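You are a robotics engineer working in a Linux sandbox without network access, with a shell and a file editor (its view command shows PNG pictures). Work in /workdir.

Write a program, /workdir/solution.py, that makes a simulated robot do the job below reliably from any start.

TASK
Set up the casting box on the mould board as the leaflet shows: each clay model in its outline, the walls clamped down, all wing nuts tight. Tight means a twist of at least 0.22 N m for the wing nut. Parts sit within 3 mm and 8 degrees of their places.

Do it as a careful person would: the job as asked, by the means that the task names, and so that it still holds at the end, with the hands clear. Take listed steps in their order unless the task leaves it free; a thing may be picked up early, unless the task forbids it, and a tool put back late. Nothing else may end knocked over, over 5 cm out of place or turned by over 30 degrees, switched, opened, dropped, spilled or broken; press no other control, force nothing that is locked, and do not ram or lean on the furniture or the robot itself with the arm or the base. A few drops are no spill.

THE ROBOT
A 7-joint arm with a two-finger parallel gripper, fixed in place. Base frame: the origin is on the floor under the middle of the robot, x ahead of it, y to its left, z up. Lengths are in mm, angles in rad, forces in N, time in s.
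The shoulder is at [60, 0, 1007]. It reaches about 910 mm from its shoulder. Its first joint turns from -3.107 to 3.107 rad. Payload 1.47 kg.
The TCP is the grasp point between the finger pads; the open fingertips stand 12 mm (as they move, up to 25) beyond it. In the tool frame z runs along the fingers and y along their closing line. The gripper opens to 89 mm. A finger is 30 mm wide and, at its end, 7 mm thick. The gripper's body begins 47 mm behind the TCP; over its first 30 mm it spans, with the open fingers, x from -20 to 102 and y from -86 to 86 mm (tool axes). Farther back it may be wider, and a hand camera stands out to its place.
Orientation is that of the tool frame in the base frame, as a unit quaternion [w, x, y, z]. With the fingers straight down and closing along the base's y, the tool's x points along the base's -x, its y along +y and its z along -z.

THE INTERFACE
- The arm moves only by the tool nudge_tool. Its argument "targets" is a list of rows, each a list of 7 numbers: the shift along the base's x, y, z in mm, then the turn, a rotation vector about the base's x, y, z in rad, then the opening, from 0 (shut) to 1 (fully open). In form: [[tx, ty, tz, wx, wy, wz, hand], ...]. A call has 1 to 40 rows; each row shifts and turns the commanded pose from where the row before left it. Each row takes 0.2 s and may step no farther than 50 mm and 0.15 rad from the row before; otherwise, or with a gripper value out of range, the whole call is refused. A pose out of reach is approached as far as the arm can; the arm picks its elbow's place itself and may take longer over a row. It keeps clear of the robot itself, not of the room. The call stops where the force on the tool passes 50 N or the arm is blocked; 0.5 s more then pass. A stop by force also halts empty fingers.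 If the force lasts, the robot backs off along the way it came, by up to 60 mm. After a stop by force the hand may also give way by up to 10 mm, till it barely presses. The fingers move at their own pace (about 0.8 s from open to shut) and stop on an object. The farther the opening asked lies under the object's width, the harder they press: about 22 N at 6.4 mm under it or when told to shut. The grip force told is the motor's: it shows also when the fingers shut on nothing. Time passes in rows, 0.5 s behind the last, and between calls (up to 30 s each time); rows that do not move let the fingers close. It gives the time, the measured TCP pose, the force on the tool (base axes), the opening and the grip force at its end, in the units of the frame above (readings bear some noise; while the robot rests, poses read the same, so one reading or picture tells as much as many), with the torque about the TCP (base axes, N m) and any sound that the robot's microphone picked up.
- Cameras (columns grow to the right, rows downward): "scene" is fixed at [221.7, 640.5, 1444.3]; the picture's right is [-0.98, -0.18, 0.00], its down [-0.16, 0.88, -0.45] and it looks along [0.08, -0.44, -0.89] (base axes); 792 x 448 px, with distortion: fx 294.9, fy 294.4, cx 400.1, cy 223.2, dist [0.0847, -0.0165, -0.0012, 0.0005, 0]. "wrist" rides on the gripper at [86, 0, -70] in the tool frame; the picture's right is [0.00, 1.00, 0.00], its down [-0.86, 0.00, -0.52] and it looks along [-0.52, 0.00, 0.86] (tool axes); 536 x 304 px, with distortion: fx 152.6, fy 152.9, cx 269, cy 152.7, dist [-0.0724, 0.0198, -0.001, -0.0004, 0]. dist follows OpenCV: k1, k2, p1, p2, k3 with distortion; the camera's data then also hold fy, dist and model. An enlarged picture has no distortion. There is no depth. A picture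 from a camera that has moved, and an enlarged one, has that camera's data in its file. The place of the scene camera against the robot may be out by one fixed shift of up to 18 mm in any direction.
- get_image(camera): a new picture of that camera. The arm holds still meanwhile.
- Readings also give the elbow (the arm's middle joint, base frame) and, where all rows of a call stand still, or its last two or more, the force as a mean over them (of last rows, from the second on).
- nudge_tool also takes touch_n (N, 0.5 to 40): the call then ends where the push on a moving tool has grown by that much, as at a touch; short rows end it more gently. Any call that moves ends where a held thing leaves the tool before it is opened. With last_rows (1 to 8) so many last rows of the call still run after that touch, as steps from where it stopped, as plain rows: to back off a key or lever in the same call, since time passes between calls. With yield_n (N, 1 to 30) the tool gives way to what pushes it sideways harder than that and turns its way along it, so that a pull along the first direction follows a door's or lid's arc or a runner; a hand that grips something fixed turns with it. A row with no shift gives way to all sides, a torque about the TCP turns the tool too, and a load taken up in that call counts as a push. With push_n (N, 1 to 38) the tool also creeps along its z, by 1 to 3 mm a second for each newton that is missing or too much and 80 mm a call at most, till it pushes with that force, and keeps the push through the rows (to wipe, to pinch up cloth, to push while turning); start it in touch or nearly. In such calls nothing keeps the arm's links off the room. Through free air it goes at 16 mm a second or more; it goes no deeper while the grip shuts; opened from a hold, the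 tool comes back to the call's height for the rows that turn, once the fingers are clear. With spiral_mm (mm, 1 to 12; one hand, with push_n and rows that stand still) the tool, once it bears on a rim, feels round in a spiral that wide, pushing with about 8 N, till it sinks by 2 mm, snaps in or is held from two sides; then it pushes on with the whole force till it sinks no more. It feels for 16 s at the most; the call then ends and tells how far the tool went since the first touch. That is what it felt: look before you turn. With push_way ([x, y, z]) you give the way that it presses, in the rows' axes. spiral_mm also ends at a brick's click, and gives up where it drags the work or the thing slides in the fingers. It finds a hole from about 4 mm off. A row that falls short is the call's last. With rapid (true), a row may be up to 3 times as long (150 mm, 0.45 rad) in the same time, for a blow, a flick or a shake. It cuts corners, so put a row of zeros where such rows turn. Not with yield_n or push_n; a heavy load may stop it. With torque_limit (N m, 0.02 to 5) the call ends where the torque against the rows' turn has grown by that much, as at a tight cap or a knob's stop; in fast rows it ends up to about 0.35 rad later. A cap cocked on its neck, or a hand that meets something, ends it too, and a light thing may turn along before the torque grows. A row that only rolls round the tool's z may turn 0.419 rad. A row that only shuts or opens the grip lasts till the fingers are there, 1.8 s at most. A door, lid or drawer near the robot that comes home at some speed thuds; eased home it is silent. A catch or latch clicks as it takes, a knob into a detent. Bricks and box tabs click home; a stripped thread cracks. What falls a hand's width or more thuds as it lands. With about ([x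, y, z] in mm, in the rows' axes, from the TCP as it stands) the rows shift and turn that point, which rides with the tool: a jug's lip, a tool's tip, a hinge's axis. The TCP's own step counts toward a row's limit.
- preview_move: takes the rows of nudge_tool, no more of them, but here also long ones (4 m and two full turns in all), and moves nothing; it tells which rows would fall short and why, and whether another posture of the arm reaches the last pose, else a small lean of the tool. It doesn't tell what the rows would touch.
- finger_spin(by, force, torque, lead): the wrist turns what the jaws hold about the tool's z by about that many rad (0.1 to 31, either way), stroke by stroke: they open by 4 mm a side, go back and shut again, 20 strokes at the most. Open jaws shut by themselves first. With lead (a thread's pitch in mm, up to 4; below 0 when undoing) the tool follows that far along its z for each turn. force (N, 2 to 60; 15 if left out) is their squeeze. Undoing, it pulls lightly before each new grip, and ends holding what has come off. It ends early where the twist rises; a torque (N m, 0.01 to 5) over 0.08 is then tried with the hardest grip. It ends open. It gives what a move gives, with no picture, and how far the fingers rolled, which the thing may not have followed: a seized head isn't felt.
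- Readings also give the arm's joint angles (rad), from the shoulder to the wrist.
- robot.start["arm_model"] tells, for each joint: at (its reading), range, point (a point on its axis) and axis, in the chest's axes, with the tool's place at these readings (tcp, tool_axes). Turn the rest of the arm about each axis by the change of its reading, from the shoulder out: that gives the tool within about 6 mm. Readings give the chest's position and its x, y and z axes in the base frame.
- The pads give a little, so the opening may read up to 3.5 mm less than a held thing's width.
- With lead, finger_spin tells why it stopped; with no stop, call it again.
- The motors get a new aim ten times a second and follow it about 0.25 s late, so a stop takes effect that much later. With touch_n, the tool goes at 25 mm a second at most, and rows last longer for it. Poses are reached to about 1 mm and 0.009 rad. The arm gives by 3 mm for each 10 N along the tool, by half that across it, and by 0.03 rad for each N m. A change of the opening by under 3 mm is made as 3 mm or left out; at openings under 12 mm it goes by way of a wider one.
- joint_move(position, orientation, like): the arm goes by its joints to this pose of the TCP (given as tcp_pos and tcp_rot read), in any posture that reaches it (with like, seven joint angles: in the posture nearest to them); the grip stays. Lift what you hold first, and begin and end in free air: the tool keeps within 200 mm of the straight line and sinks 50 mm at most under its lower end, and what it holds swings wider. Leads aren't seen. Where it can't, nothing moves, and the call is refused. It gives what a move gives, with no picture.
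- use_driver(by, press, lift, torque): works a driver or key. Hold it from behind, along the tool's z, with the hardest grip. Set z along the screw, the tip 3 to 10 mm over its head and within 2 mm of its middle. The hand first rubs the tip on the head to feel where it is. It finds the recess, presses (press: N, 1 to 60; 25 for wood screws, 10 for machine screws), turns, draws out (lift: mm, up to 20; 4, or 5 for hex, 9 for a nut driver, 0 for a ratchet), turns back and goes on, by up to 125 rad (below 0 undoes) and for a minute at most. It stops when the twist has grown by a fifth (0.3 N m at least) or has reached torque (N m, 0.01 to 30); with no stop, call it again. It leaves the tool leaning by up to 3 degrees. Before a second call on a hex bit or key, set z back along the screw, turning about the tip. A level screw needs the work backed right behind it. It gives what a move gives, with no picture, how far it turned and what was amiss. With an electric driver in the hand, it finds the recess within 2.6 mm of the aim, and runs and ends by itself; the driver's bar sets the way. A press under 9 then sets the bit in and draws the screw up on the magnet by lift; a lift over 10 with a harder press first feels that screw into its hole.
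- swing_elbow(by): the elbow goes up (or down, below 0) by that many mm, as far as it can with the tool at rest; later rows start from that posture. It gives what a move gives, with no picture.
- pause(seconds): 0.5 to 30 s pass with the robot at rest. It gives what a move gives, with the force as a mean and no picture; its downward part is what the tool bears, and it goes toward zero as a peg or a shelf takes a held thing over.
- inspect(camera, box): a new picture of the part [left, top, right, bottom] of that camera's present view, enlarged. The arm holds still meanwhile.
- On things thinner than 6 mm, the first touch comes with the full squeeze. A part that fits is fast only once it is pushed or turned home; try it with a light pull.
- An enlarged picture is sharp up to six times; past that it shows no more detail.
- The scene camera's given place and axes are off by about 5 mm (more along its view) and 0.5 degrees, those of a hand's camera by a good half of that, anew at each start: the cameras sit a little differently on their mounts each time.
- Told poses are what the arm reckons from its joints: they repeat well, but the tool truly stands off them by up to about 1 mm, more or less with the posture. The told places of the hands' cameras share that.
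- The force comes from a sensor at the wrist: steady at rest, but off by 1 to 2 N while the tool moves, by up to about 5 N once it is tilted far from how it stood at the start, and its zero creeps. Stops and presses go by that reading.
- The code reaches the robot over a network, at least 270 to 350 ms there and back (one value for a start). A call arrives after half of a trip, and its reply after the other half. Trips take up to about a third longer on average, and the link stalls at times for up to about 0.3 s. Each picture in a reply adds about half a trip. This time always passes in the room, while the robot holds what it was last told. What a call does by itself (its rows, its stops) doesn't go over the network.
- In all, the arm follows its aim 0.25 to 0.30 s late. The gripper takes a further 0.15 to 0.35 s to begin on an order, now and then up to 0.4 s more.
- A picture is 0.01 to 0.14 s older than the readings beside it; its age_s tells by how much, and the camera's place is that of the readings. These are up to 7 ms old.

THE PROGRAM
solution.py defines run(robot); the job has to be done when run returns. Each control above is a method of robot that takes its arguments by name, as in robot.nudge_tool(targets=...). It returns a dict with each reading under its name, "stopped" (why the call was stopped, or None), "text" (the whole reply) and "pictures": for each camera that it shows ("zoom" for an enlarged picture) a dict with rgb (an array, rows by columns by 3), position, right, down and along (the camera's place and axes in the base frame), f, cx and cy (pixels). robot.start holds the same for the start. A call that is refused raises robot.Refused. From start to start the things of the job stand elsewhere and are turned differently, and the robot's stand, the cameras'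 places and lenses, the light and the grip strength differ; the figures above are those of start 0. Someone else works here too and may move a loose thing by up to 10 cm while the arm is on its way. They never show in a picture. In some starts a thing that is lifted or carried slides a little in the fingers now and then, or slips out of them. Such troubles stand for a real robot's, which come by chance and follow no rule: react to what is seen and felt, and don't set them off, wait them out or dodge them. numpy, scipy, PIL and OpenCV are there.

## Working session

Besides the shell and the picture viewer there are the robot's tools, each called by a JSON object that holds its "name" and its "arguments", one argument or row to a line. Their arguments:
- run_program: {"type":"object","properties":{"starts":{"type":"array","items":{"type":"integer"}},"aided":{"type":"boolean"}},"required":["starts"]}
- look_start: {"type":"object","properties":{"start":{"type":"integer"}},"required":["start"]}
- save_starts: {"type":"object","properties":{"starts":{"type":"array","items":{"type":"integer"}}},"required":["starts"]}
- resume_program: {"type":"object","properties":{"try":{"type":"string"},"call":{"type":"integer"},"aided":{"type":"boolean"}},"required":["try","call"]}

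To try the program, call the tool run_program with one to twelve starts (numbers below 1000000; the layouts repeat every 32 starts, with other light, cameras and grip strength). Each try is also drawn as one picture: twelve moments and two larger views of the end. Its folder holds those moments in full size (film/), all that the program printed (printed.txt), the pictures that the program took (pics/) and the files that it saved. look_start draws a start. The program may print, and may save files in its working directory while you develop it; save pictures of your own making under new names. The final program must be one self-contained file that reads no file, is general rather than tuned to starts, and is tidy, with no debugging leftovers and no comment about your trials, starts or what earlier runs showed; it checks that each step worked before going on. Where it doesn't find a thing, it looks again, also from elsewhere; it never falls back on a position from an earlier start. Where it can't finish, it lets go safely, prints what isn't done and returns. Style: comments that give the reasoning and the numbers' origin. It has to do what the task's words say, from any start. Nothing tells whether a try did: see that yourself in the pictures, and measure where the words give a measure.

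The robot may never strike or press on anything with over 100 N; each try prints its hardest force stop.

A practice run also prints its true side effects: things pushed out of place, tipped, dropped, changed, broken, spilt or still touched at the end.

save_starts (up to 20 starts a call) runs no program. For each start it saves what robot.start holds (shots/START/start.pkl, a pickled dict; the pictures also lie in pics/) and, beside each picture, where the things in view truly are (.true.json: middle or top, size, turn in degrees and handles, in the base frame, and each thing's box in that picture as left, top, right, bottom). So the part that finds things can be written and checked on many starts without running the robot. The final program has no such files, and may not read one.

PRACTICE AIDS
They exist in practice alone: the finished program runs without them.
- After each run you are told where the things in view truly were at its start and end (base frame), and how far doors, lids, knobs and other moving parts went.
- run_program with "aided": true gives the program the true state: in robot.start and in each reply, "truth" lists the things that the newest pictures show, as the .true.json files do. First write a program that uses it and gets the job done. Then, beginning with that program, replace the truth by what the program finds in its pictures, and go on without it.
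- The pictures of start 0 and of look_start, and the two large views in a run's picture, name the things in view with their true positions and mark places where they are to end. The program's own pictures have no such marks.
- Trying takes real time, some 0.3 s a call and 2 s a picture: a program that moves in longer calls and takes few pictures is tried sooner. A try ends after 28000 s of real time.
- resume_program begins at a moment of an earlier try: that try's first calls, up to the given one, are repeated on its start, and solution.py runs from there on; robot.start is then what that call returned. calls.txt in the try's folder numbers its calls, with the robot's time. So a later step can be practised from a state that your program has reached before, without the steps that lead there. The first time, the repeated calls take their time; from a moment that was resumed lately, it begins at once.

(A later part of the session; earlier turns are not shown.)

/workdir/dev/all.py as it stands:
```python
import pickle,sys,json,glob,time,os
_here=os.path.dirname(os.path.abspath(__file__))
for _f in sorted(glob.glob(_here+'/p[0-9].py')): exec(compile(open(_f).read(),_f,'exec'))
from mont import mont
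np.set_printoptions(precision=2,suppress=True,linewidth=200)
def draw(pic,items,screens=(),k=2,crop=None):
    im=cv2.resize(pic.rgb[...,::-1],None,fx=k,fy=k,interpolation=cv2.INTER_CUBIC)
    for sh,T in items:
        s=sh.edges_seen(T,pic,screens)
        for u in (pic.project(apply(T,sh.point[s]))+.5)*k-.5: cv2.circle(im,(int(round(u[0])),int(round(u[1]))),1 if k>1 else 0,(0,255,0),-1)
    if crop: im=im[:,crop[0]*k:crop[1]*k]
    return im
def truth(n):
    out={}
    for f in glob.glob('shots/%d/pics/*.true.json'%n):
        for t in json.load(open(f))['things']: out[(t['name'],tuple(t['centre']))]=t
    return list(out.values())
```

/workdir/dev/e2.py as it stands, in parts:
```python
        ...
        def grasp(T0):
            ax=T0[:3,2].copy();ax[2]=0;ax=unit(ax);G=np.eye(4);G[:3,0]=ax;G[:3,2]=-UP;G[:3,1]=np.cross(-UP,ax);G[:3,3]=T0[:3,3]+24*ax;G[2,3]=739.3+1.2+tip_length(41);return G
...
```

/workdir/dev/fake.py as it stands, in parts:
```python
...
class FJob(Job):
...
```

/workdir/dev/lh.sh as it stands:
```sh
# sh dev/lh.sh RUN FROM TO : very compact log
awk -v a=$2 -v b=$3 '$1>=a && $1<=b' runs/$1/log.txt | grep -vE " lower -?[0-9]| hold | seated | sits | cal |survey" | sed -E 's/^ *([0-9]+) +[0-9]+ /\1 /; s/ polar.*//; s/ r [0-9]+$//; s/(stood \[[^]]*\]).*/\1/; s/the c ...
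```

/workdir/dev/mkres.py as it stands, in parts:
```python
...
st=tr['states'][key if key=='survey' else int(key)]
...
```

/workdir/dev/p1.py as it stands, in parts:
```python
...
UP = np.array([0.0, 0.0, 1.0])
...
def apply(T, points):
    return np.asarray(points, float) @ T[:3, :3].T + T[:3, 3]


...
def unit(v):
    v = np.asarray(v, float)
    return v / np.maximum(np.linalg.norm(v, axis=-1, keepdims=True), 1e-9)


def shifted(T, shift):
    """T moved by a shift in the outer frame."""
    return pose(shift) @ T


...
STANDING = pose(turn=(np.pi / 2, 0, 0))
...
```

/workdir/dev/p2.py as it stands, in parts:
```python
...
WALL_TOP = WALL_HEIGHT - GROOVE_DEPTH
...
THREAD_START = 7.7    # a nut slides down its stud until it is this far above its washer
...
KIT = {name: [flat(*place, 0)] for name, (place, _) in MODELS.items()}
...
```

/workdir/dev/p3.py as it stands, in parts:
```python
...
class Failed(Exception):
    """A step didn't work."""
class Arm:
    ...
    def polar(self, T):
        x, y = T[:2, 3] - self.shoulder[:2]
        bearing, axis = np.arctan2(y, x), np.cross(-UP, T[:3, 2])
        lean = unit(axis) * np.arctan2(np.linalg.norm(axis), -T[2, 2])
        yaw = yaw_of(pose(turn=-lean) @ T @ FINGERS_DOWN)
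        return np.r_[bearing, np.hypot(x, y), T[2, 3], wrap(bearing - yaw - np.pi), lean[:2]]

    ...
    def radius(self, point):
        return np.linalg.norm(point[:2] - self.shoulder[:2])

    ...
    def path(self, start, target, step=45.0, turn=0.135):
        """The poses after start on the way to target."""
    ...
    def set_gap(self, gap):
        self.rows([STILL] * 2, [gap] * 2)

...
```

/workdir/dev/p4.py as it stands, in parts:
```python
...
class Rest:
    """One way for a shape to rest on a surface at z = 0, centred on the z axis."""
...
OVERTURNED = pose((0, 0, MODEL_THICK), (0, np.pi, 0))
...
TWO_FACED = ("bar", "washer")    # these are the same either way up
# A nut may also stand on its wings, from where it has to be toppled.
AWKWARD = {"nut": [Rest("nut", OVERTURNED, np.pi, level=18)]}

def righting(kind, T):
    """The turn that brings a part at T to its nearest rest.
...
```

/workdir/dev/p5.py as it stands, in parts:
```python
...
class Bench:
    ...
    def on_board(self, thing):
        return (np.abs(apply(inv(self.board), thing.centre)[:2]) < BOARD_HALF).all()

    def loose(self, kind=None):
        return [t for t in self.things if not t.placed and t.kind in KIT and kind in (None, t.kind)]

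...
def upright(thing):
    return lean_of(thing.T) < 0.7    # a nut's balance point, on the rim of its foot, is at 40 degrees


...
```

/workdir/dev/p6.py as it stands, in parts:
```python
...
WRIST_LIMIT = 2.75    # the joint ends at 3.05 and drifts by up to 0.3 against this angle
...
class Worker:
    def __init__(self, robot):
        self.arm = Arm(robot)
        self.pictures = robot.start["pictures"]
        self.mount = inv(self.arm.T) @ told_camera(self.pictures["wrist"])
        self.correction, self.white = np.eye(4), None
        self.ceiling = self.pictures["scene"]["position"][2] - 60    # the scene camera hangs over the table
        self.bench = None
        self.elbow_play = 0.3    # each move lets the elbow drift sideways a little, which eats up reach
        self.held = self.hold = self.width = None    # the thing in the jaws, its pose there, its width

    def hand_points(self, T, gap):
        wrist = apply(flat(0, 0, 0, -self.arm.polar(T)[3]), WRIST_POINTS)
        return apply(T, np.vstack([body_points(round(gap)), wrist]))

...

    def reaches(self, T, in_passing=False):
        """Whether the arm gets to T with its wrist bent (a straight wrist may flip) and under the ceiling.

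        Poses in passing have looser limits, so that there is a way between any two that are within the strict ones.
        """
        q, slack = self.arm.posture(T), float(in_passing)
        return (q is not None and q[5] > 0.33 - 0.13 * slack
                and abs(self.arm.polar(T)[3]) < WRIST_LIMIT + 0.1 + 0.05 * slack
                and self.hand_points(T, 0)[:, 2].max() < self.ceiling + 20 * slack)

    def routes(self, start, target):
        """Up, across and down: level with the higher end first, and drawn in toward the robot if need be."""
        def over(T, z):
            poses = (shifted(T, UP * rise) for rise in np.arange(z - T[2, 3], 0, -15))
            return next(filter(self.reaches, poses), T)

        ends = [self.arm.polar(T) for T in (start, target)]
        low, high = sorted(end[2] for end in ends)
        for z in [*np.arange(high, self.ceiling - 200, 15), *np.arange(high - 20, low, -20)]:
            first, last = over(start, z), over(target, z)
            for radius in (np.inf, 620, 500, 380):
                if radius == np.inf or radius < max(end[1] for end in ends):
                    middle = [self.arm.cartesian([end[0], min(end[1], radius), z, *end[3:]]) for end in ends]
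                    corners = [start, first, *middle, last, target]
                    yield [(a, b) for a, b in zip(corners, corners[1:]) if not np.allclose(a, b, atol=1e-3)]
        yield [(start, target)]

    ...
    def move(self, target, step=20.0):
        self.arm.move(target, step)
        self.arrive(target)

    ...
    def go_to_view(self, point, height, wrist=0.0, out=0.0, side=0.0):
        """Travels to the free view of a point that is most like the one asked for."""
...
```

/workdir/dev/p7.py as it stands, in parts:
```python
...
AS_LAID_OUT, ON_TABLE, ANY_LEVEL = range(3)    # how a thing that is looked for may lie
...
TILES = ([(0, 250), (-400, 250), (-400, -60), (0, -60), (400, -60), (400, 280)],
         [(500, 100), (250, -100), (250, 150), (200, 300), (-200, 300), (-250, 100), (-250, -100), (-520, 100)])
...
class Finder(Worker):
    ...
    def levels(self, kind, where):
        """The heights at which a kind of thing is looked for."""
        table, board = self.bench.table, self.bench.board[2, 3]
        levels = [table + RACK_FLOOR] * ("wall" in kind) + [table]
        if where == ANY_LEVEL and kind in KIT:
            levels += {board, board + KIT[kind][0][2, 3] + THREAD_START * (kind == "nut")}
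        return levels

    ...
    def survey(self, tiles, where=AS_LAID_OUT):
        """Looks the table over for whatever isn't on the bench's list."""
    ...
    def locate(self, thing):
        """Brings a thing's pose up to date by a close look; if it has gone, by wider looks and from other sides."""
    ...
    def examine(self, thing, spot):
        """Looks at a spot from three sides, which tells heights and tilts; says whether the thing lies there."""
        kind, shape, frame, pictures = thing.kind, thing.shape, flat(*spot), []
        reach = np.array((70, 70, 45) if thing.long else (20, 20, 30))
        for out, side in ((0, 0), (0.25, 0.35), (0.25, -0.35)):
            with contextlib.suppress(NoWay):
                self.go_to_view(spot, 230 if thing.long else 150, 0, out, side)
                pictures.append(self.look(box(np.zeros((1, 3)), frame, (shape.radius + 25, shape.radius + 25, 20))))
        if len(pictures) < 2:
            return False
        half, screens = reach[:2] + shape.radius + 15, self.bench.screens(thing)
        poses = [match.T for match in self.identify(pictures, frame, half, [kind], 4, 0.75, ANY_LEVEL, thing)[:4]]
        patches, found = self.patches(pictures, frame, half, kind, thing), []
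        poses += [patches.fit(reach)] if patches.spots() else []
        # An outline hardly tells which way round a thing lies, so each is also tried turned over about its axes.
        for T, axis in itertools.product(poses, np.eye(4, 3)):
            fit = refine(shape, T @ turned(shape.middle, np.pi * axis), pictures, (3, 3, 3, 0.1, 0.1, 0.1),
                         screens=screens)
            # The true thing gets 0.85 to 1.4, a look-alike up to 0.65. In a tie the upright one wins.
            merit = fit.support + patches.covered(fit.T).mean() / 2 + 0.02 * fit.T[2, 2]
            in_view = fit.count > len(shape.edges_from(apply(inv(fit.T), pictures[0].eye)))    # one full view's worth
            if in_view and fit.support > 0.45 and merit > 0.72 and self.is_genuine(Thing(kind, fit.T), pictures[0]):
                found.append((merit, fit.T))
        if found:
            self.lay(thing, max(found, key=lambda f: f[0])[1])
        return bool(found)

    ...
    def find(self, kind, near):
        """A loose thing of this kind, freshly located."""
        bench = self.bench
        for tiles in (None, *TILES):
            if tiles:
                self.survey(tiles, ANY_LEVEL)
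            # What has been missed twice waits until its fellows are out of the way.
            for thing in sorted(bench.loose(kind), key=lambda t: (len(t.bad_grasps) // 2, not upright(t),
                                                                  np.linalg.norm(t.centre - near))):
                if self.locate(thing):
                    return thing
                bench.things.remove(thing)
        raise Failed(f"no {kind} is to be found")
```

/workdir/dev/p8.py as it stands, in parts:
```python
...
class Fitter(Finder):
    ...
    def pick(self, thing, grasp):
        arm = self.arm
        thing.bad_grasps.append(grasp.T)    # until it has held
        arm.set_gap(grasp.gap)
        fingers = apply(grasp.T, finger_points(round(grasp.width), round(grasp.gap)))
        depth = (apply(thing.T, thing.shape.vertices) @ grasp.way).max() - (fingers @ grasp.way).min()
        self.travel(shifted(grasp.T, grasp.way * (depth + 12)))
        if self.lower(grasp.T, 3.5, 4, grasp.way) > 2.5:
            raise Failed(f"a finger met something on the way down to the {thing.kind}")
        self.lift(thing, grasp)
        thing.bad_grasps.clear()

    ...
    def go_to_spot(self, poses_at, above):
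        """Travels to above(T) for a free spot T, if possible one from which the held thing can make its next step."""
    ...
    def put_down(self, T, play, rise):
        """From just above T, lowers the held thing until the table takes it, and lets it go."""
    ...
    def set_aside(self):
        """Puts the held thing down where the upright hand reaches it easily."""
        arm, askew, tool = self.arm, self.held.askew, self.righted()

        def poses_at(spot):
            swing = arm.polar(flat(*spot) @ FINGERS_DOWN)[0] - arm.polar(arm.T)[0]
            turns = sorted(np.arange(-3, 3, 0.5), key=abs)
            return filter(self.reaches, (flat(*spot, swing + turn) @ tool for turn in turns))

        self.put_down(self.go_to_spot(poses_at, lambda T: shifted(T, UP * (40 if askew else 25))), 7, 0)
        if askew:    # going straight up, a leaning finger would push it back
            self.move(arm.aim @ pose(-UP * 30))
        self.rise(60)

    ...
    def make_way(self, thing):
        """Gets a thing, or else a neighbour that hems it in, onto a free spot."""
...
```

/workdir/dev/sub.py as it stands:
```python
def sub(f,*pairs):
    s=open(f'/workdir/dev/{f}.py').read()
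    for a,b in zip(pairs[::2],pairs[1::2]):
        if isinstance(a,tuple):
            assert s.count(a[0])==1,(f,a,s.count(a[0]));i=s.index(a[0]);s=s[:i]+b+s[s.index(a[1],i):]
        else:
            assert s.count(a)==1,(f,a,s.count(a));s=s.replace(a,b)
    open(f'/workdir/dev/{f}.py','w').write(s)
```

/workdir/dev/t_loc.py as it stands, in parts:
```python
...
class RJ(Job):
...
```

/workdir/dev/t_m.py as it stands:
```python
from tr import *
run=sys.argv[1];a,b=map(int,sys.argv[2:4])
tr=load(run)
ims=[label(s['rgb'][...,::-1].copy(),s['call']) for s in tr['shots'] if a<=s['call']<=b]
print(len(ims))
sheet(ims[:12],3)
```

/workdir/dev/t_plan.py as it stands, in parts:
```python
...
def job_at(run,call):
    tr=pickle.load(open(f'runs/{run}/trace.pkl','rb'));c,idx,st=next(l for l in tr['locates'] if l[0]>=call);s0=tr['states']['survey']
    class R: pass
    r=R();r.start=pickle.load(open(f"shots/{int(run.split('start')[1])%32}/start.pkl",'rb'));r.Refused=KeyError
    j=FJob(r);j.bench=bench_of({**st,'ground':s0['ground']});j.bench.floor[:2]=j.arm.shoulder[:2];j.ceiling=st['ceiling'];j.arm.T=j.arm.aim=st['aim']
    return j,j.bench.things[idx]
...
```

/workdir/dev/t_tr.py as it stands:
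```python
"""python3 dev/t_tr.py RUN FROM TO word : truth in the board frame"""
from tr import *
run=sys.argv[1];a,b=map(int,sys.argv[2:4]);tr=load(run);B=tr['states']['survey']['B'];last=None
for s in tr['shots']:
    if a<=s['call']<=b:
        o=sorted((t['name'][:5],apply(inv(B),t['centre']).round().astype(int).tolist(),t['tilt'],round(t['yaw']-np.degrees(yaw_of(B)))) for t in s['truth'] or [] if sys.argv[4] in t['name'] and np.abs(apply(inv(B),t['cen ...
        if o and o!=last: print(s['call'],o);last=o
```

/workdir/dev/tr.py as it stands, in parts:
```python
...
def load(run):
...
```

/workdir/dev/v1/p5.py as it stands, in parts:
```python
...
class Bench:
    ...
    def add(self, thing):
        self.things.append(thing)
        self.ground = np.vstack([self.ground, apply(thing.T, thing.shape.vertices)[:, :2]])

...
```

View /workdir/runs/034_start73/film.png

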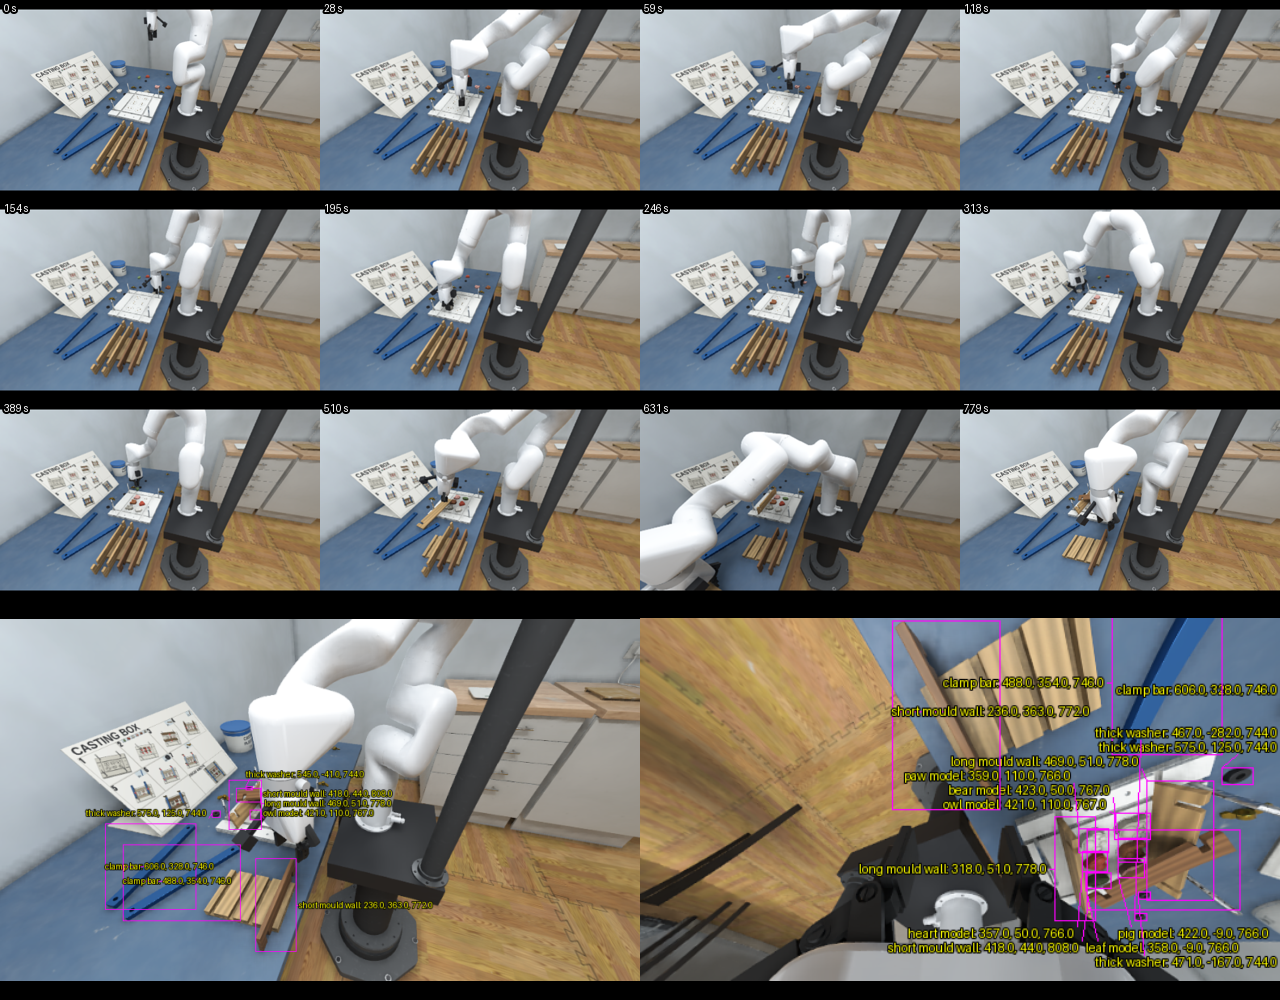

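```bash
cd /workdir && sh dev/lh.sh 034_start74 262 500 | grep -v "examine\|review"; python3 dev/t_tr.py 034_start74 262 500 bar; sh dev/lh.sh 034_start76 355 425 | grep -v "examine\|review"; grep -m2 -A0 "short" runs/034_start76/log.txt | cut -c1-400; python3 dev/t_m.py 034_start74 270 310
```

```text
266 pick bar w 24 gap 23 play 7.0
268 CHAOS drop bar row 18 at [-62 106 136]
269 FAILED the bar slipped out of the fingers
279 locate bar True [554 128 796] moved 90 lean 32 ASKEW merit [0.83, 0.78]
279 truth [555.0, 129.0, 797] 33 [739.0, 855]
282 lower(pick) 5.3
282 FAILED a finger met something on the way down to the bar
292 locate bar True [555 130 794] moved 3.2 lean 25 ASKEW merit [0.95, 0.86]
292 truth [556.0, 131.0, 796] 34 [739.0, 853]
295 lower(pick) 9.5
295 FAILED a finger met something on the way down to the bar
299 locate bar True [699 365 746] moved 0.3 lean 0 merit [1.12, 0.76]
304 ! {} ['out of reach, approached as far as the arm can: row 18 (row 18: the arm is stretched; short by 6.0 mm and 0.035 rad)'] 
304 FAILED the arm fell short
315 locate bar True [699 365 746] moved 0.3 lean 0 merit [1.33, 1.3]
321 ! {} ['out of reach, approached as far as the arm can: row 18 (row 18: the arm is stretched; short by 8.0 mm and 0.035 rad)'] 
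321 FAILED the arm fell short
333 locate bar True [555 131 795] moved 2.3 lean 33 ASKEW merit [0.99, 0.88]
333 truth [556.0, 131.0, 796] 34 [739.0, 853]
338 pick bar w 26 gap 26 play 5.0
344 aside [569 371. 863]
352 locate bar True [508 460 752] moved 18 lean 95 ASKEW merit [0.79, 0.77]
352 truth [508.0, 459.0, 752] 90 [740.0, 764]
361 pick bar w 11 gap 12 play 5.0
367 aside [502 444 856]
376 locate bar True [509 476 751] moved 3.0 lean 90 ASKEW merit [0.89, 0.86]
376 truth [510.0, 476.0, 752] 90 [740.0, 764]
381 pick bar w 11 gap 12 play 5.0
388 aside [ 484 -302 857. ]
398 locate bar True [ 462 -328 751] moved 9.3 lean 90 ASKEW merit [0.79, 0.72]
398 truth [463.0, -329.0, 752] 90 [740.0, 764]
403 pick bar w 11 gap 12 play 5.0
409 aside [ 446 -347 856]
418 locate bar True [ 469 -321 751] moved 13 lean 90 ASKEW merit [0.87, 0.87]
418 truth [469.0, -322.0, 752] 90 [740.0, 764]
423 pick bar w 11 gap 12 play 5.0
429 aside [ 484. -302 856]
437 locate bar True [ 463 -329 751] moved 10 lean 90 ASKEW merit [0.8, 0.72]
437 truth [463.0, -329.0, 752] 90 [740.0, 764]
442 pick bar w 11 gap 12 play 5.0
448 aside [ 457 -316 856]
456 locate bar True [ 426 -329 751] moved 2.6 lean 90 ASKEW merit [0.85, 0.84]
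456 truth [426.0, -329.0, 752] 90 [740.0, 764]
461 pick bar w 11 gap 12 play 5.0
467 aside [ 441 -335 856]
477 locate bar True [ 409. -347. 752] moved 14 lean 90 ASKEW merit [0.81, 0.73]
477 truth [409.0, -347.0, 752] 90 [740.0, 764]
482 pick bar w 11 gap 12 play 5.0
488 aside [ 392 -364 857]
488 FAILED too many steps
488 CHAOS LOST bar too many steps
493 stray [353 -17 -6.2] 90 [740.0, 764] away 6
496 end, cpu 146
273 [('clamp', [-128, 115, 39], 33, 149)]
286 [('clamp', [-130, 116, 38], 34, 149)]
355 pick bar w 24 gap 24 play 6.0
357 CHAOS drop bar row 0 at [-280 75 41]
358 FAILED the bar slipped out of the fingers
369 locate bar True [650. 446 746. ] moved 41 lean 0 merit [1.33, 1.27]
375 ! {} ['out of reach, approached as far as the arm can: row 11 (row 11: the arm is stretched; short by 10 mm and 0.035 rad)'] g
375 FAILED the arm fell short
385 locate bar True [650. 446 746. ] moved 0.1 lean 0 merit [1.34, 1.32]
391 ! {} ['out of reach, approached as far as the arm can: row 11 (row 11: the arm is stretched; short by 12 mm and 0.035 rad)'] g
391 FAILED the arm fell short
401 locate bar True [650 446 746. ] moved 0.2 lean 0 merit [1.34, 1.33]
407 ! {} ['out of reach, approached as far as the arm can: row 11 (row 11: the arm is stretched; short by 12 mm and 0.035 rad)'] g
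407 FAILED the arm fell short
419 locate bar True [650. 446 746. ] moved 0.3 lean 0 merit [1.33, 1.3]
 164  405   ! nudge_tool {}  ['out of reach, approached as far as the arm can: row 9 (row 9: the arm is stretched; short by 9.0 mm and 0.035 rad)'] gap 39.7 F [0.0, 0.3, 0.0]
 164  405   FAILED the arm fell short
11
```

View /tmp/m.png

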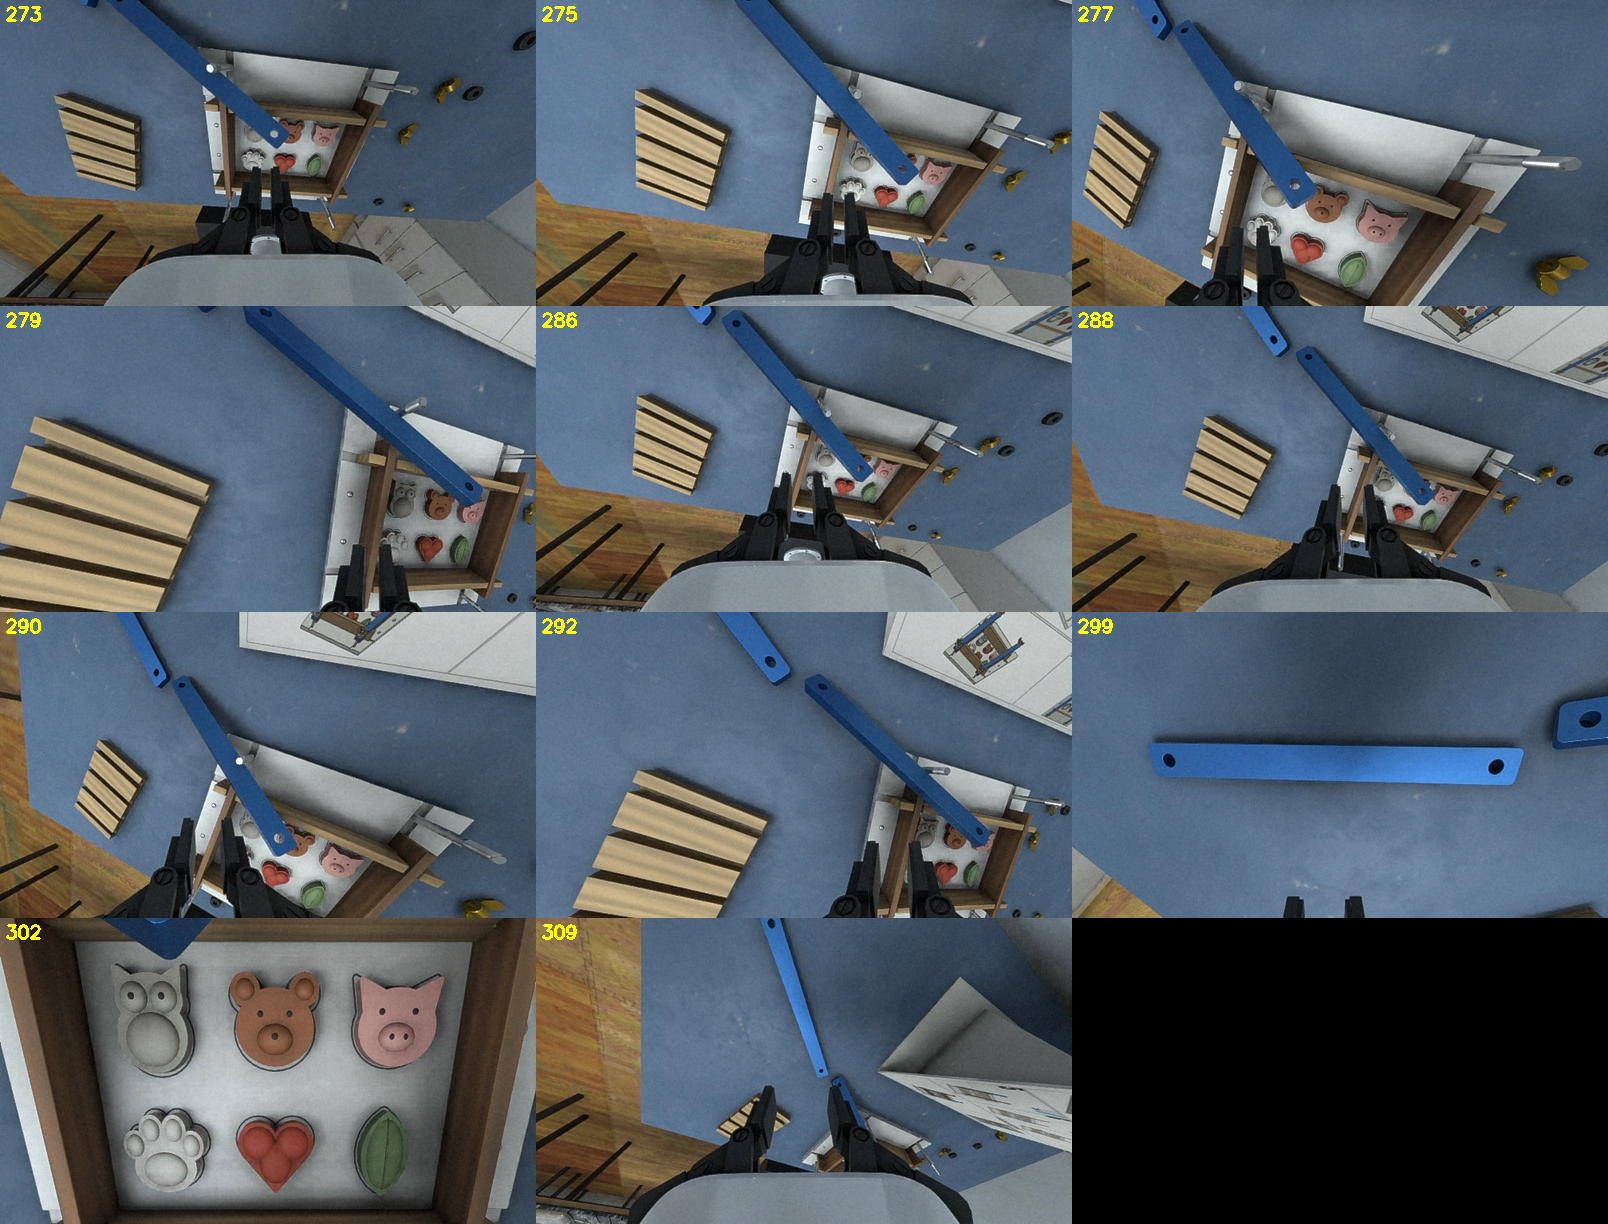

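```bash
cd /workdir && sed -n 398,411p runs/034_start74/calls.txt | cut -c1-420; awk '$1>=399 && $1<=410' runs/034_start74/log.txt | cut -c1-200; cat dev/t_plan.py | head -40
```

```text
398 1000.4 s inspect
399 1006.5 s nudge_tool
400 1009.6 s nudge_tool
401 1012.8 s nudge_tool
402 1014.6 s nudge_tool
403 1016.6 s nudge_tool
404 1019.8 s nudge_tool
405 1026.5 s nudge_tool
406 1027.9 s nudge_tool
407 1029.6 s nudge_tool
408 1031.2 s nudge_tool
409 1033.1 s nudge_tool
410 1036.4 s nudge_tool
411 1037.8 s joint_move
 403 1017 pick bar w 11.8 gap 12.0 play 5.0 polar [0.0, 0.0, 0.0] J3 0.04
 405 1026   lower 24.0 True err [0.38, -0.64, 0.11]
 409 1033  aside [ 446.9 -347.6  856.8]
"""a planning-only Job at a recorded locate (state before that locate)"""
src=open('dev/fake.py').read();exec(src[:src.index('LAY=[]')]+src[src.index('class FArm'):src.index('import builtins')])
def job_at(run,call):
    tr=pickle.load(open(f'runs/{run}/trace.pkl','rb'));c,idx,st=next(l for l in tr['locates'] if l[0]>=call);s0=tr['states']['survey']
    class R: pass
    r=R();r.start=pickle.load(open(f"shots/{int(run.split('start')[1])%32}/start.pkl",'rb'));r.Refused=KeyError
    j=FJob(r);j.bench=bench_of({**st,'ground':s0['ground']});j.bench.floor[:2]=j.arm.shoulder[:2];j.ceiling=st['ceiling'];j.arm.T=j.arm.aim=st['aim']
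    return j,j.bench.things[idx]
def plot(j,extra=(),path='/tmp/m.png'):
    h=j.bench.heights(1);im=cv2.cvtColor((255-((h.map-j.bench.table)>1)*60-(h.map-j.bench.table).clip(0,150)).astype(np.uint8),cv2.COLOR_GRAY2BGR)
    cv2.polylines(im,[cv2.convexHull((j.bench.ground-h.corner).astype(np.int32))],True,(255,0,0),2)
    for r in (380,510,660): cv2.circle(im,(1000,1000),r,(0,160,0),1)
    for p in extra: cv2.circle(im,tuple((p[:2]-h.corner).astype(int)),4,(0,0,255),-1)
    cv2.imwrite(path,cv2.resize(im[400:1950,900:][::-1],None,fx=.5,fy=.5,interpolation=cv2.INTER_AREA))
```

```bash
cd /workdir && sed -n '/class FArm/,/import builtins/p' dev/fake.py; cat > dev/t_x.py <<'E'
exec(open('dev/t_plan.py').read())
sys.path.insert(0,'dev')
from t_loc import RJ,load
tr=load('034_start74');call,idx,spot,st=next(e for e in tr['examines'] if e[0]>=389)
r=RJ(st,[s for s in tr['shots'] if s['call']>call][:3]);t0=r.bench.things[idx];r.examine(t0,spot)
j,t=job_at('034_start74',388);t.T=t0.T;t.askew=True
_p=FJob.put_down
def pd(s,T,*a): print('down',T[:3,3],T[:3,2],(T@s.hold)[:3,2],s.hold[:3,3],apply(T@s.hold,s.held.shape.vertices)[:,2].min()-s.bench.table);_p(s,T,*a)
FJob.put_down=pd
j.make_way(t)
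E
python3 dev/t_x.py
```

```text
class FArm(Arm):
    want=None;n=0
    def call(s,c,**k):
        s.stopped=None
        if c=='joint_move': return
        T=s.aim
        for r in k['targets']:
            assert np.linalg.norm(r[:3])<=50 and np.linalg.norm(r[3:6])<=(0.419 if np.linalg.norm(r[3:5])<1e-3 and np.linalg.norm(r[:3])<2 else 0.15),r
            T=stepped(T,np.array(r[:6]),np.eye(3));s.n+=1
        s.T=T;s.gap=max(r[6]*FULL_GAP,s.want if r[6]==0 else 0)
class FJob(Job):
    def __init__(s,r):
        Job.__init__(s,r);s.arm=FArm(r);s.arm.joints[2]=0;s.log=[]
    def look(s,p): return None
    def find(s,k,n):
        s.last=s.bench.loose(k)[0];s.last=Job.find(s,k,n);return s.last
    def locate(s,t):
        wrist = wrap(s.arm.polar(t.T @ FINGERS_DOWN)[3] + np.pi / 2, np.pi) if t.long else 0.0
        s.go_to_view(t.centre,210 if t.long else 150,wrist);return True
    def pick(s,t,g): s.arm.want=g.width;Job.pick(s,t,g)
    def set_aside(s): s.log.append('aside '+s.held.kind);Job.set_aside(s)
    def measure_hold(s): pass
    def shove(s,t): s.arm.want=0;r=Job.shove(s,t);s.log.append(f'shove {t.kind} {r}');return r
    def sits(s,*a): return True
    def lower(s,T,step,touch,*a):
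        up={2.5:25,3:4,7:4}.get(touch,0);return Job.lower(s,shifted(T,UP*up),step,touch,*a)+up
    def screw_on(s,p):
        nut=s.bench.part_at('nut',p);s.arm.want=16;s.arm.set_gap(52);s.travel(shifted(s.grip_nut(nut),UP*32));s.lower(s.grip_nut(nut),4,4);s.regrip(nut);s.turn_nut(nut,33,.4);s.release(8);return True
    def tighten(s,p,*a):
        nut=s.bench.part_at('nut',p);s.arm.set_gap(52);s.travel(shifted(s.grip_nut(nut),UP*32));s.lower(s.grip_nut(nut),4,4);s.regrip(nut);s.turn_nut(nut,1,.4);s.release(8);return True
import builtins
down [ 457.62 -334.79  768.16] [ 0.35  0.42 -0.84] [0.54 0.64 0.55] [-0.01  5.99 17.05] 0.31676061540701994
```

```bash
cd /workdir && grep -l "resume\|b64\|base64" dev/*.py dev/*.sh 2>/dev/null; cat dev/mkres.py 2>/dev/null | head -40; cat runs/034_start74/calls.txt | sed -n '1,3p'
```

```text
dev/mkres.py
"""python3 dev/mkres.py RUN KEY [extra.py] : builds solution.py that resumes from a saved state"""
import sys,pickle,base64,re,subprocess,glob
run,key=sys.argv[1],sys.argv[2]
tr=pickle.load(open(f'runs/{run}/trace.pkl','rb'))
print(list(tr['states']))
st=tr['states'][key if key=='survey' else int(key)]
if 'pictures' not in st:
    n=int(re.search(r'start(\d+)',run).group(1))
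    s=pickle.load(open(f'shots/{n}/start.pkl','rb'))
    st['pictures']={k:{a:b for a,b in v.items() if a!='rgb'} for k,v in s['pictures'].items()}
blob=base64.b64encode(pickle.dumps(st)).decode()
src=f'''
import base64
_ST=pickle.loads(base64.b64decode("{blob}"))
def _restore(robot):
    j=Job.__new__(Job);j.arm=Arm(robot);s=_ST
    j.pictures={{k:dict(v,rgb=np.zeros((304,536,3) if k=='wrist' else (448,792,3),np.uint8)) for k,v in s['pictures'].items()}}
    j.mount,j.correction,j.ceiling=s['mount'],s['c'],s['ceiling'];j.held=j.hold=j.width=None
    j.bench=Bench(s['B'],j.arm.shoulder)
    for k,T,pl in s['things']:
        t=Thing(k,T);t.placed=pl;j.bench.add(t)
    j.bench.rack=[(RACK,T) for T in s['rack']];j.bench.ground=s['ground'];j.arm.aim=s['aim'];j.arm.hand=s['hand']
    _S['calls']={key if key!='survey' else 0}
    return j
def _main(j): j.assemble(KIT);j.clamp();j.persist(j.review_models)
def _run(robot):
    try: _main(_restore(robot))
    except Failed as e: print('Not done:',e)
'''
if len(sys.argv)>3: src+=open(sys.argv[3]).read()
parts=''.join(open(f).read() for f in sorted(glob.glob('dev/p[0-9].py')))
open('solution.py','w').write(parts+open('dev/dbg.py').read()+src)
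subprocess.run('python3 -c "import solution"',shell=True)
1 1.1 s nudge_tool
2 3.8 s nudge_tool
3 7.7 s joint_move
```

```bash
cd /workdir && python3 - <<'E'
import sys;sys.path.insert(0,'dev')
from sub import sub
sub('p6','''        self.ceiling = self.pictures["scene"]["position"][2] - 60    # the scene camera hangs over the table
''','''        self.ceiling = self.pictures["scene"]["position"][2] - 60    # under the scene camera and its boom
''','''    def reaches(self, T, in_passing=False):
        """Whether the arm gets to T with its wrist bent (a straight wrist may flip) and under the ceiling.
''','''    def headroom(self, T):
        """How far under the ceiling the hand is, where it comes within 170 mm of the scene camera's boom."""
        points, boom = self.hand_points(T, 0), np.array(self.pictures["scene"]["position"][:2])
        along = (points[:, :2] @ boom / (boom @ boom)).clip(0, 1)
        near = np.linalg.norm(points[:, :2] - np.outer(along, boom), axis=1) < 170
        return self.ceiling - points[near, 2].max(initial=0)

    def reaches(self, T, in_passing=False):
        """Whether the arm gets to T with its wrist bent (a straight wrist may flip) and with headroom.
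''','''                and abs(self.arm.polar(T)[3]) < WRIST_LIMIT + 0.1 + 0.05 * slack
                and self.hand_points(T, 0)[:, 2].max() < self.ceiling + 20 * slack)''','''                and abs(self.arm.polar(T)[3]) < WRIST_LIMIT + 0.1 + 0.05 * slack and self.headroom(T) > -20 * slack)''',
'np.arange(high, self.ceiling - 200, 15)','np.arange(high, max(high + 1, self.ceiling - 200), 15)')
sub('p7','''            levels += {board, board + KIT[kind][0][2, 3] + THREAD_START * (kind == "nut")}
''','''            levels += {board, board + KIT[kind][0][2, 3] + THREAD_START * (kind == "nut"),
                       board + WALL_TOP * (kind == "short wall")}
''','''        for out, side in ((0, 0), (0.25, 0.35), (0.25, -0.35)):
            with contextlib.suppress(NoWay):
                self.go_to_view(spot, 230 if thing.long else 150, 0, out, side)
''','''        # The view ends 24 degrees beyond its aim, which is too little for a long thing.
        aim = spot + 50 * thing.long * unit((spot - self.bench.floor) * (1, 1, 0))
        for out, side in ((0, 0), (0.25, 0.35), (0.25, -0.35)):
            with contextlib.suppress(NoWay):
                self.go_to_view(aim, 240 if thing.long else 150, 0, out, side)
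''',('''        bench = self.bench
        for tiles in (None''','''        raise Failed(f"no {kind} is'''),'''        bench, surveys = self.bench, list(TILES)
        while bench.loose(kind) or surveys:
            # What lies on the board is in the way. What has been missed twice waits until its fellows are gone.
            for thing in sorted(bench.loose(kind), key=lambda t: (len(t.bad_grasps) // 2, not bench.on_board(t),
                                                                  not upright(t), np.linalg.norm(t.centre - near)))[:1]:
                if self.locate(thing):
                    return thing
                bench.things.remove(thing)
            if surveys:
                self.survey(surveys.pop(0), ANY_LEVEL)
''')
sub('p4','''# A nut may also stand on its wings, from where it has to be toppled.
AWKWARD = {"nut": [Rest("nut", OVERTURNED, np.pi, level=18)]}''','''# A nut may also stand on its wings and a bar on its narrow side, from where they have to be toppled.
AWKWARD = {"nut": [Rest("nut", OVERTURNED, np.pi, level=18)], "bar": [Rest("bar", STANDING, np.pi)]}''')
sub('p8','''        arm.set_gap(grasp.gap)
        fingers = apply(grasp.T''','''        arm.set_gap(grasp.gap)
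        if arm.radius(grasp.T[:3, 3]) > 700:    # a stop on the way puts the elbow right, for the full reach
            self.go_to_view(thing.centre, 210, arm.polar(grasp.T)[3])
        fingers = apply(grasp.T''','''        self.put_down(self.go_to_spot(poses_at, lambda T: shifted(T, UP * (40 if askew else 25))), 7, 0)
        if askew:    # going straight up, a leaning finger would push it back
''','''        toppling = np.linalg.norm(righting(self.held.kind, tool @ self.hold)) > 0.5 and abs(tool[2, 1]) > 0.4
        self.put_down(self.go_to_spot(poses_at, lambda T: shifted(T, UP * (40 if askew else 25))), 7, 0)
        if toppling:    # the lower finger gets out from under it, and the upper one pushes it over
            self.move(shifted(arm.aim, -25 * unit(arm.aim[:3, 2] * (1, 1, 0))), 5)
        elif askew:    # going straight up, a leaning finger would push it back
''')
sub('mkres',('print(list','blob='),'''st=next(l for l in tr['locates'] if l[0]>=int(key));key=st[0];print('resume at',key);s0=tr['states']['survey'];st={**s0,**st[2]}
sys.path.insert(0,'dev');import tr as TR;st['white']=TR.load(run)['shots'][0]['white']
''','j.bench.add(t)','j.bench.things.append(t);t.askew=bool(not pl and k in KIT and j.bench.on_board(t))','j.held=j.hold=j.width=None',"j.held=j.hold=j.width=None;j.white=s['white'];j.elbow_play=.3;j.shaken=True",'review_models','review')
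E
echo "def _main(j): j.assemble(['short wall','bar'])" > /tmp/e.py; python3 dev/mkres.py 034_start74 344 /tmp/e.py
```

```text
resume at 344
```

{"name": "resume_program", "arguments": {
  "try": "034_start74",
  "call": 344,
  "aided": true
}}

```text
start 74: the program ran to its end; ended at 1034 s after 66 calls; force stops 0; side effects: none; picture: runs/035_start74/film.png
truly, at the start (base frame, mm): owl model middle [388.0, -469.0, 749.0], turned 174.0 degrees; bear model middle [429.0, -308.0, 749.0], turned -150.0 degrees; pig model middle [519.0, -409.0, 748.0], turned 9.0 degrees; paw model middle [411.0, -207.0, 748.0], turned -22.0 degrees; heart model middle [436.0, -406.0, 748.0], turned -82.0 degrees; leaf model middle [304.0, -468.0, 748.0], turned -125.0 degrees; long mould wall middle [416.0, 336.0, 772.0], turned -108.0 degrees; short mould wall middle [329.0, 365.0, 772.0], turned -108.0 degrees; clamp bar middle [700.0, 365.0, 746.0], turned 49.0 degrees; long mould wall middle [460.0, 322.0, 772.0], turned -108.0 degrees; short mould wall middle [373.0, 351.0, 772.0], turned -108.0 degrees; clamp bar middle [542.0, 309.0, 746.0], turned 92.0 degrees; thick washer middle [277.0, 60.0, 744.0], turned 37.0 degrees; thick washer middle [560.0, -291.0, 744.0], turned -155.0 degrees; thick washer middle [296.0, -265.0, 744.0], turned 24.0 degrees; thick washer middle [631.0, -309.0, 744.0], turned -70.0 degrees
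truly, at the end (base frame, mm): owl model middle [472.0, 60.0, 767.0], turned -90.0 degrees; bear model middle [473.0, 0.0, 767.0], turned -90.0 degrees; pig model middle [472.0, -59.0, 766.0], turned -90.0 degrees; paw model middle [409.0, 60.0, 766.0], turned -91.0 degrees; heart model middle [406.0, 0.0, 766.0], turned -90.0 degrees; leaf model middle [408.0, -59.0, 766.0], turned -90.0 degrees; long mould wall middle [368.0, 0.0, 778.0], turned -90.0 degrees; short mould wall middle [439.0, 100.0, 778.0], turned -180.0 degrees; clamp bar middle [441.0, -100.0, 810.0], turned 180.0 degrees; long mould wall middle [512.0, 1.0, 778.0], turned -90.0 degrees; short mould wall middle [440.0, -100.0, 778.0], turned -180.0 degrees; clamp bar middle [439.0, 100.0, 810.0], turned 180.0 degrees; thick washer middle [277.0, 60.0, 744.0], turned 37.0 degrees; thick washer middle [560.0, -291.0, 744.0], turned -155.0 degrees; thick washer middle [296.0, -265.0, 744.0], turned 24.0 degrees; thick washer middle [631.0, -309.0, 744.0], turned -70.0 degrees
```

```bash
cd /workdir && R=$(ls -t runs | head -1); echo $R; sh dev/lh.sh $R 0 1000; python3 dev/mkres.py 034_start72 170 /tmp/e.py
```

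```text
035_start74
344 == installed short wall
347 locate bar True [699 365 746] moved 0.4 lean 0 merit [1.12, 0.67]
350 review True
356 pick bar w 24 gap 23 play 7.0
368 == installed bar
379 examine [508. 460. 752.] True sups ['0.97/91', '0.97/91', '0.86/89', '0.86/89', '0.73/91', '0.73/91', '0.64/89', '0.64/89', '0
379 locate bar True [508 460. 752] moved 12 lean 89 ASKEW merit [1.26, 1.25]
384 pick bar w 11 gap 12 play 5.0
390 aside [499 434 832]
398 examine [506. 463. 746.] True sups ['1.00/178', '1.00/178', '0.99/2', '0.99/2', '0.77/178', '0.77/178', '0.67/2', '0.67/2', '0
398 locate bar True [506 464 746] moved 1.0 lean 0 merit [1.35, 1.26]
403 pick bar w 24 gap 23 play 7.0
410 == installed bar
410 end, cpu 22
resume at 172
```

{"name": "resume_program", "arguments": {
  "try": "034_start72",
  "call": 172,
  "aided": true
}}

```text
start 72: the program ran to its end; ended at 1015 s after 198 calls; force stops 0; side effects: none; picture: runs/036_start72/film.png
truly, at the start (base frame, mm): owl model middle [561.0, 405.0, 749.0], turned 89.0 degrees; bear model middle [368.0, 155.0, 749.0], turned 16.0 degrees; pig model middle [520.0, 195.0, 748.0], turned 179.0 degrees; paw model middle [557.0, 126.0, 748.0], turned -43.0 degrees; heart model middle [464.0, 38.0, 748.0], turned 89.0 degrees; leaf model middle [654.0, 368.0, 748.0], turned 149.0 degrees; long mould wall middle [52.0, 536.0, 772.0], turned -45.0 degrees; short mould wall middle [-13.0, 471.0, 772.0], turned -45.0 degrees; clamp bar middle [97.0, 676.0, 746.0], turned -41.0 degrees; long mould wall middle [84.0, 569.0, 772.0], turned -45.0 degrees; short mould wall middle [19.0, 504.0, 772.0], turned -45.0 degrees; clamp bar middle [227.0, 813.0, 746.0], turned -61.0 degrees; thick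 washer middle [440.0, 553.0, 744.0], turned 18.0 degrees; thick washer middle [412.0, 197.0, 744.0], turned 90.0 degrees; thick washer middle [708.0, 306.0, 744.0], turned 65.0 degrees; thick washer middle [667.0, 131.0, 744.0], turned -125.0 degrees
truly, at the end (base frame, mm): owl model middle [292.0, 447.0, 767.0], turned -45.0 degrees; bear model middle [334.0, 405.0, 767.0], turned -45.0 degrees; pig model middle [376.0, 362.0, 766.0], turned -45.0 degrees; paw model middle [247.0, 402.0, 766.0], turned -45.0 degrees; heart model middle [288.0, 359.0, 766.0], turned -45.0 degrees; leaf model middle [330.0, 317.0, 766.0], turned 135.0 degrees; long mould wall middle [260.0, 332.0, 778.0], turned -45.0 degrees; short mould wall middle [382.0, 312.0, 778.0], turned -135.0 degrees; clamp bar middle [382.0, 311.0, 810.0], turned -135.0 degrees; long mould wall middle [362.0, 433.0, 778.0], turned -45.0 degrees; short mould wall middle [241.0, 453.0, 778.0], turned -135.0 degrees; clamp bar middle [241.0, 453.0, 810.0], turned 45.0 degrees; thick washer middle [440.0, 553.0, 744.0], turned 18.0 degrees; thick washer middle [412.0, 197.0, 744.0], turned 90.0 degrees; thick washer middle [711.0, 308.0, 744.0], turned 62.0 degrees; wing nut middle [466.0, 512.0, 748.0], turned 55.0 degrees
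```

```bash
cd /workdir && R=$(ls -t runs | head -1); echo $R; sh dev/lh.sh $R 0 1000; python3 dev/mkres.py 034_start73 288 /tmp/e.py
```

```text
036_start72
180 examine [381. 345. 809.] True sups ['0.62/91', '0.62/91', '0.70/89', '0.70/89', '0.61/91', '0.61/91', '0.70/89', '0.70/89'] co
180 locate short wall True [381 345 806] moved 53 lean 90 merit [1.02, 1.02]
185 pick short wall w 18 gap 19 play 1.8
193 stood [641 293 766]
195 locate short wall True [665 309 745] moved 5.6 lean 90 merit [1.17, 0.99]
213 examine [370. 439. 779.] True sups ['0.73/161', '0.73/161', '0.70/19', '0.70/19'] cov 0.80
213 locate long wall True [366 438 777] moved 1.2 lean 19 ASKEW merit [1.02, 1.01]
218 pick long wall w 8.6 gap 9.3 play 5.0
223 aside [483 179 873]
231 examine [483. 179. 767.] True sups ['0.84/179', '0.84/179', '0.86/1', '0.86/1', '0.84/179', '0.84/179', '0.86/1', '0.86/1', '0
231 locate long wall True [482 179 766] moved 0.7 lean 0 merit [1.2, 1.02]
236 pick long wall w 8.6 gap 9.0 play 7.0
243 == installed long wall
243 review False
246 locate short wall True [-13 471. 772] moved 0.8 lean 0 merit [1.16, 1.03]
251 pick short wall w 8.6 gap 9.0 play 7.0
258 == installed short wall
260 locate short wall True [665 309 745] moved 0.4 lean 90 merit [1.21, 0.99]
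265 pick short wall w 51 gap 51 play 6.0
269 aside [498 239 826]
272 locate short wall True [498 199 745] moved 0.7 lean 90 merit [1.28, 1.06]
277 pick short wall w 18 gap 18 play 1.8
286 stood [600 114 766]
288 locate short wall True [602 114 766] moved 2.1 lean 0 merit [1.31, 1.15]
293 pick short wall w 8.6 gap 9.0 play 7.0
300 == installed short wall
303 locate bar True [ 96 675 746] moved 1.1 lean 0 merit [0.96, 0.61]
308 pick bar w 24 gap 24 play 7.0
316 == installed bar
318 locate bar True [227 813 746] moved 0.6 lean 0 merit [1.24, 0.81]
325 pick bar w 24 gap 24 play 6.0
329 aside [205 643 832]
339 examine [181. 685. 747.] True sups ['0.68/169', '0.68/169', '0.64/11', '0.64/11', '0.77/163', '0.77/163', '0.71/17', '0.71/17'
339 locate bar True [180 684 748] moved 3.5 lean 17 ASKEW merit [1.2, 1.04]
344 pick bar w 26 gap 24 play 5.0
350 aside [-19. 647 863]
358 examine [-30. 658. 747.] True sups ['0.99/178', '0.99/178', '0.92/2', '0.92/2', '0.81/178', '0.81/178', '0.72/2', '0.72/2', '0
358 locate bar True [-29 658 746] moved 0.3 lean 0 merit [1.25, 1.25]
363 pick bar w 24 gap 24 play 7.0
370 == installed bar
370 end, cpu 83
resume at 289
```

```bash
cd /workdir && cat > dev/t_x.py <<'E'
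import sys;sys.path.insert(0,'dev')
from tr import *
tr=load('036_start72')
for s in tr['shots']:
    if 329<s['call']<341: print(s['call'],[(t['centre'],t['tilt']) for t in s['truth'] if 'bar' in t['name']],s['T'][:3,3])
E
python3 dev/t_x.py; python3 dev/t_m.py 036_start72 301 340; grep -E "^ *3(2|3)[0-9] " runs/036_start72/log.txt | cut -c1-300
```

```text
331 [([382.0, 311.0, 810.0], 0), ([181.0, 685.0, 746.0], 0)] [137.2 659.1 888.1]
333 [([382.0, 311.0, 810.0], 0), ([181.0, 685.0, 746.0], 0)] [170.2 620.5 927.3]
335 [([382.0, 311.0, 810.0], 0), ([181.0, 685.0, 746.0], 0)] [182.2 688.1 917.2]
337 [([382.0, 311.0, 810.0], 0), ([181.0, 685.0, 746.0], 0)] [234.1 639.5 903.4]
339 [([382.0, 311.0, 810.0], 0), ([181.0, 685.0, 746.0], 0)] [116.5 660.2 903.9]
9
 325  889 pick bar w 24.0 gap 24.0 play 6.0 polar [-0.75, 0.44, 0.24] J3 0.21
 327  898   lower 25.1 True err [0.24, 0.65, 0.08]
 329  901  aside [205.1 643.8 832.8]
 339  923   examine [181. 685. 747.] True sups ['0.68/169', '0.68/169', '0.64/11', '0.64/11', '0.77/163', '0.77/163', '0.71/17', '0.71/17'] cov 0.78
 339  923 locate bar True [180.3 684.5 748.3] moved 3.5 lean 17 ASKEW merit [1.2, 1.04] r 695
```

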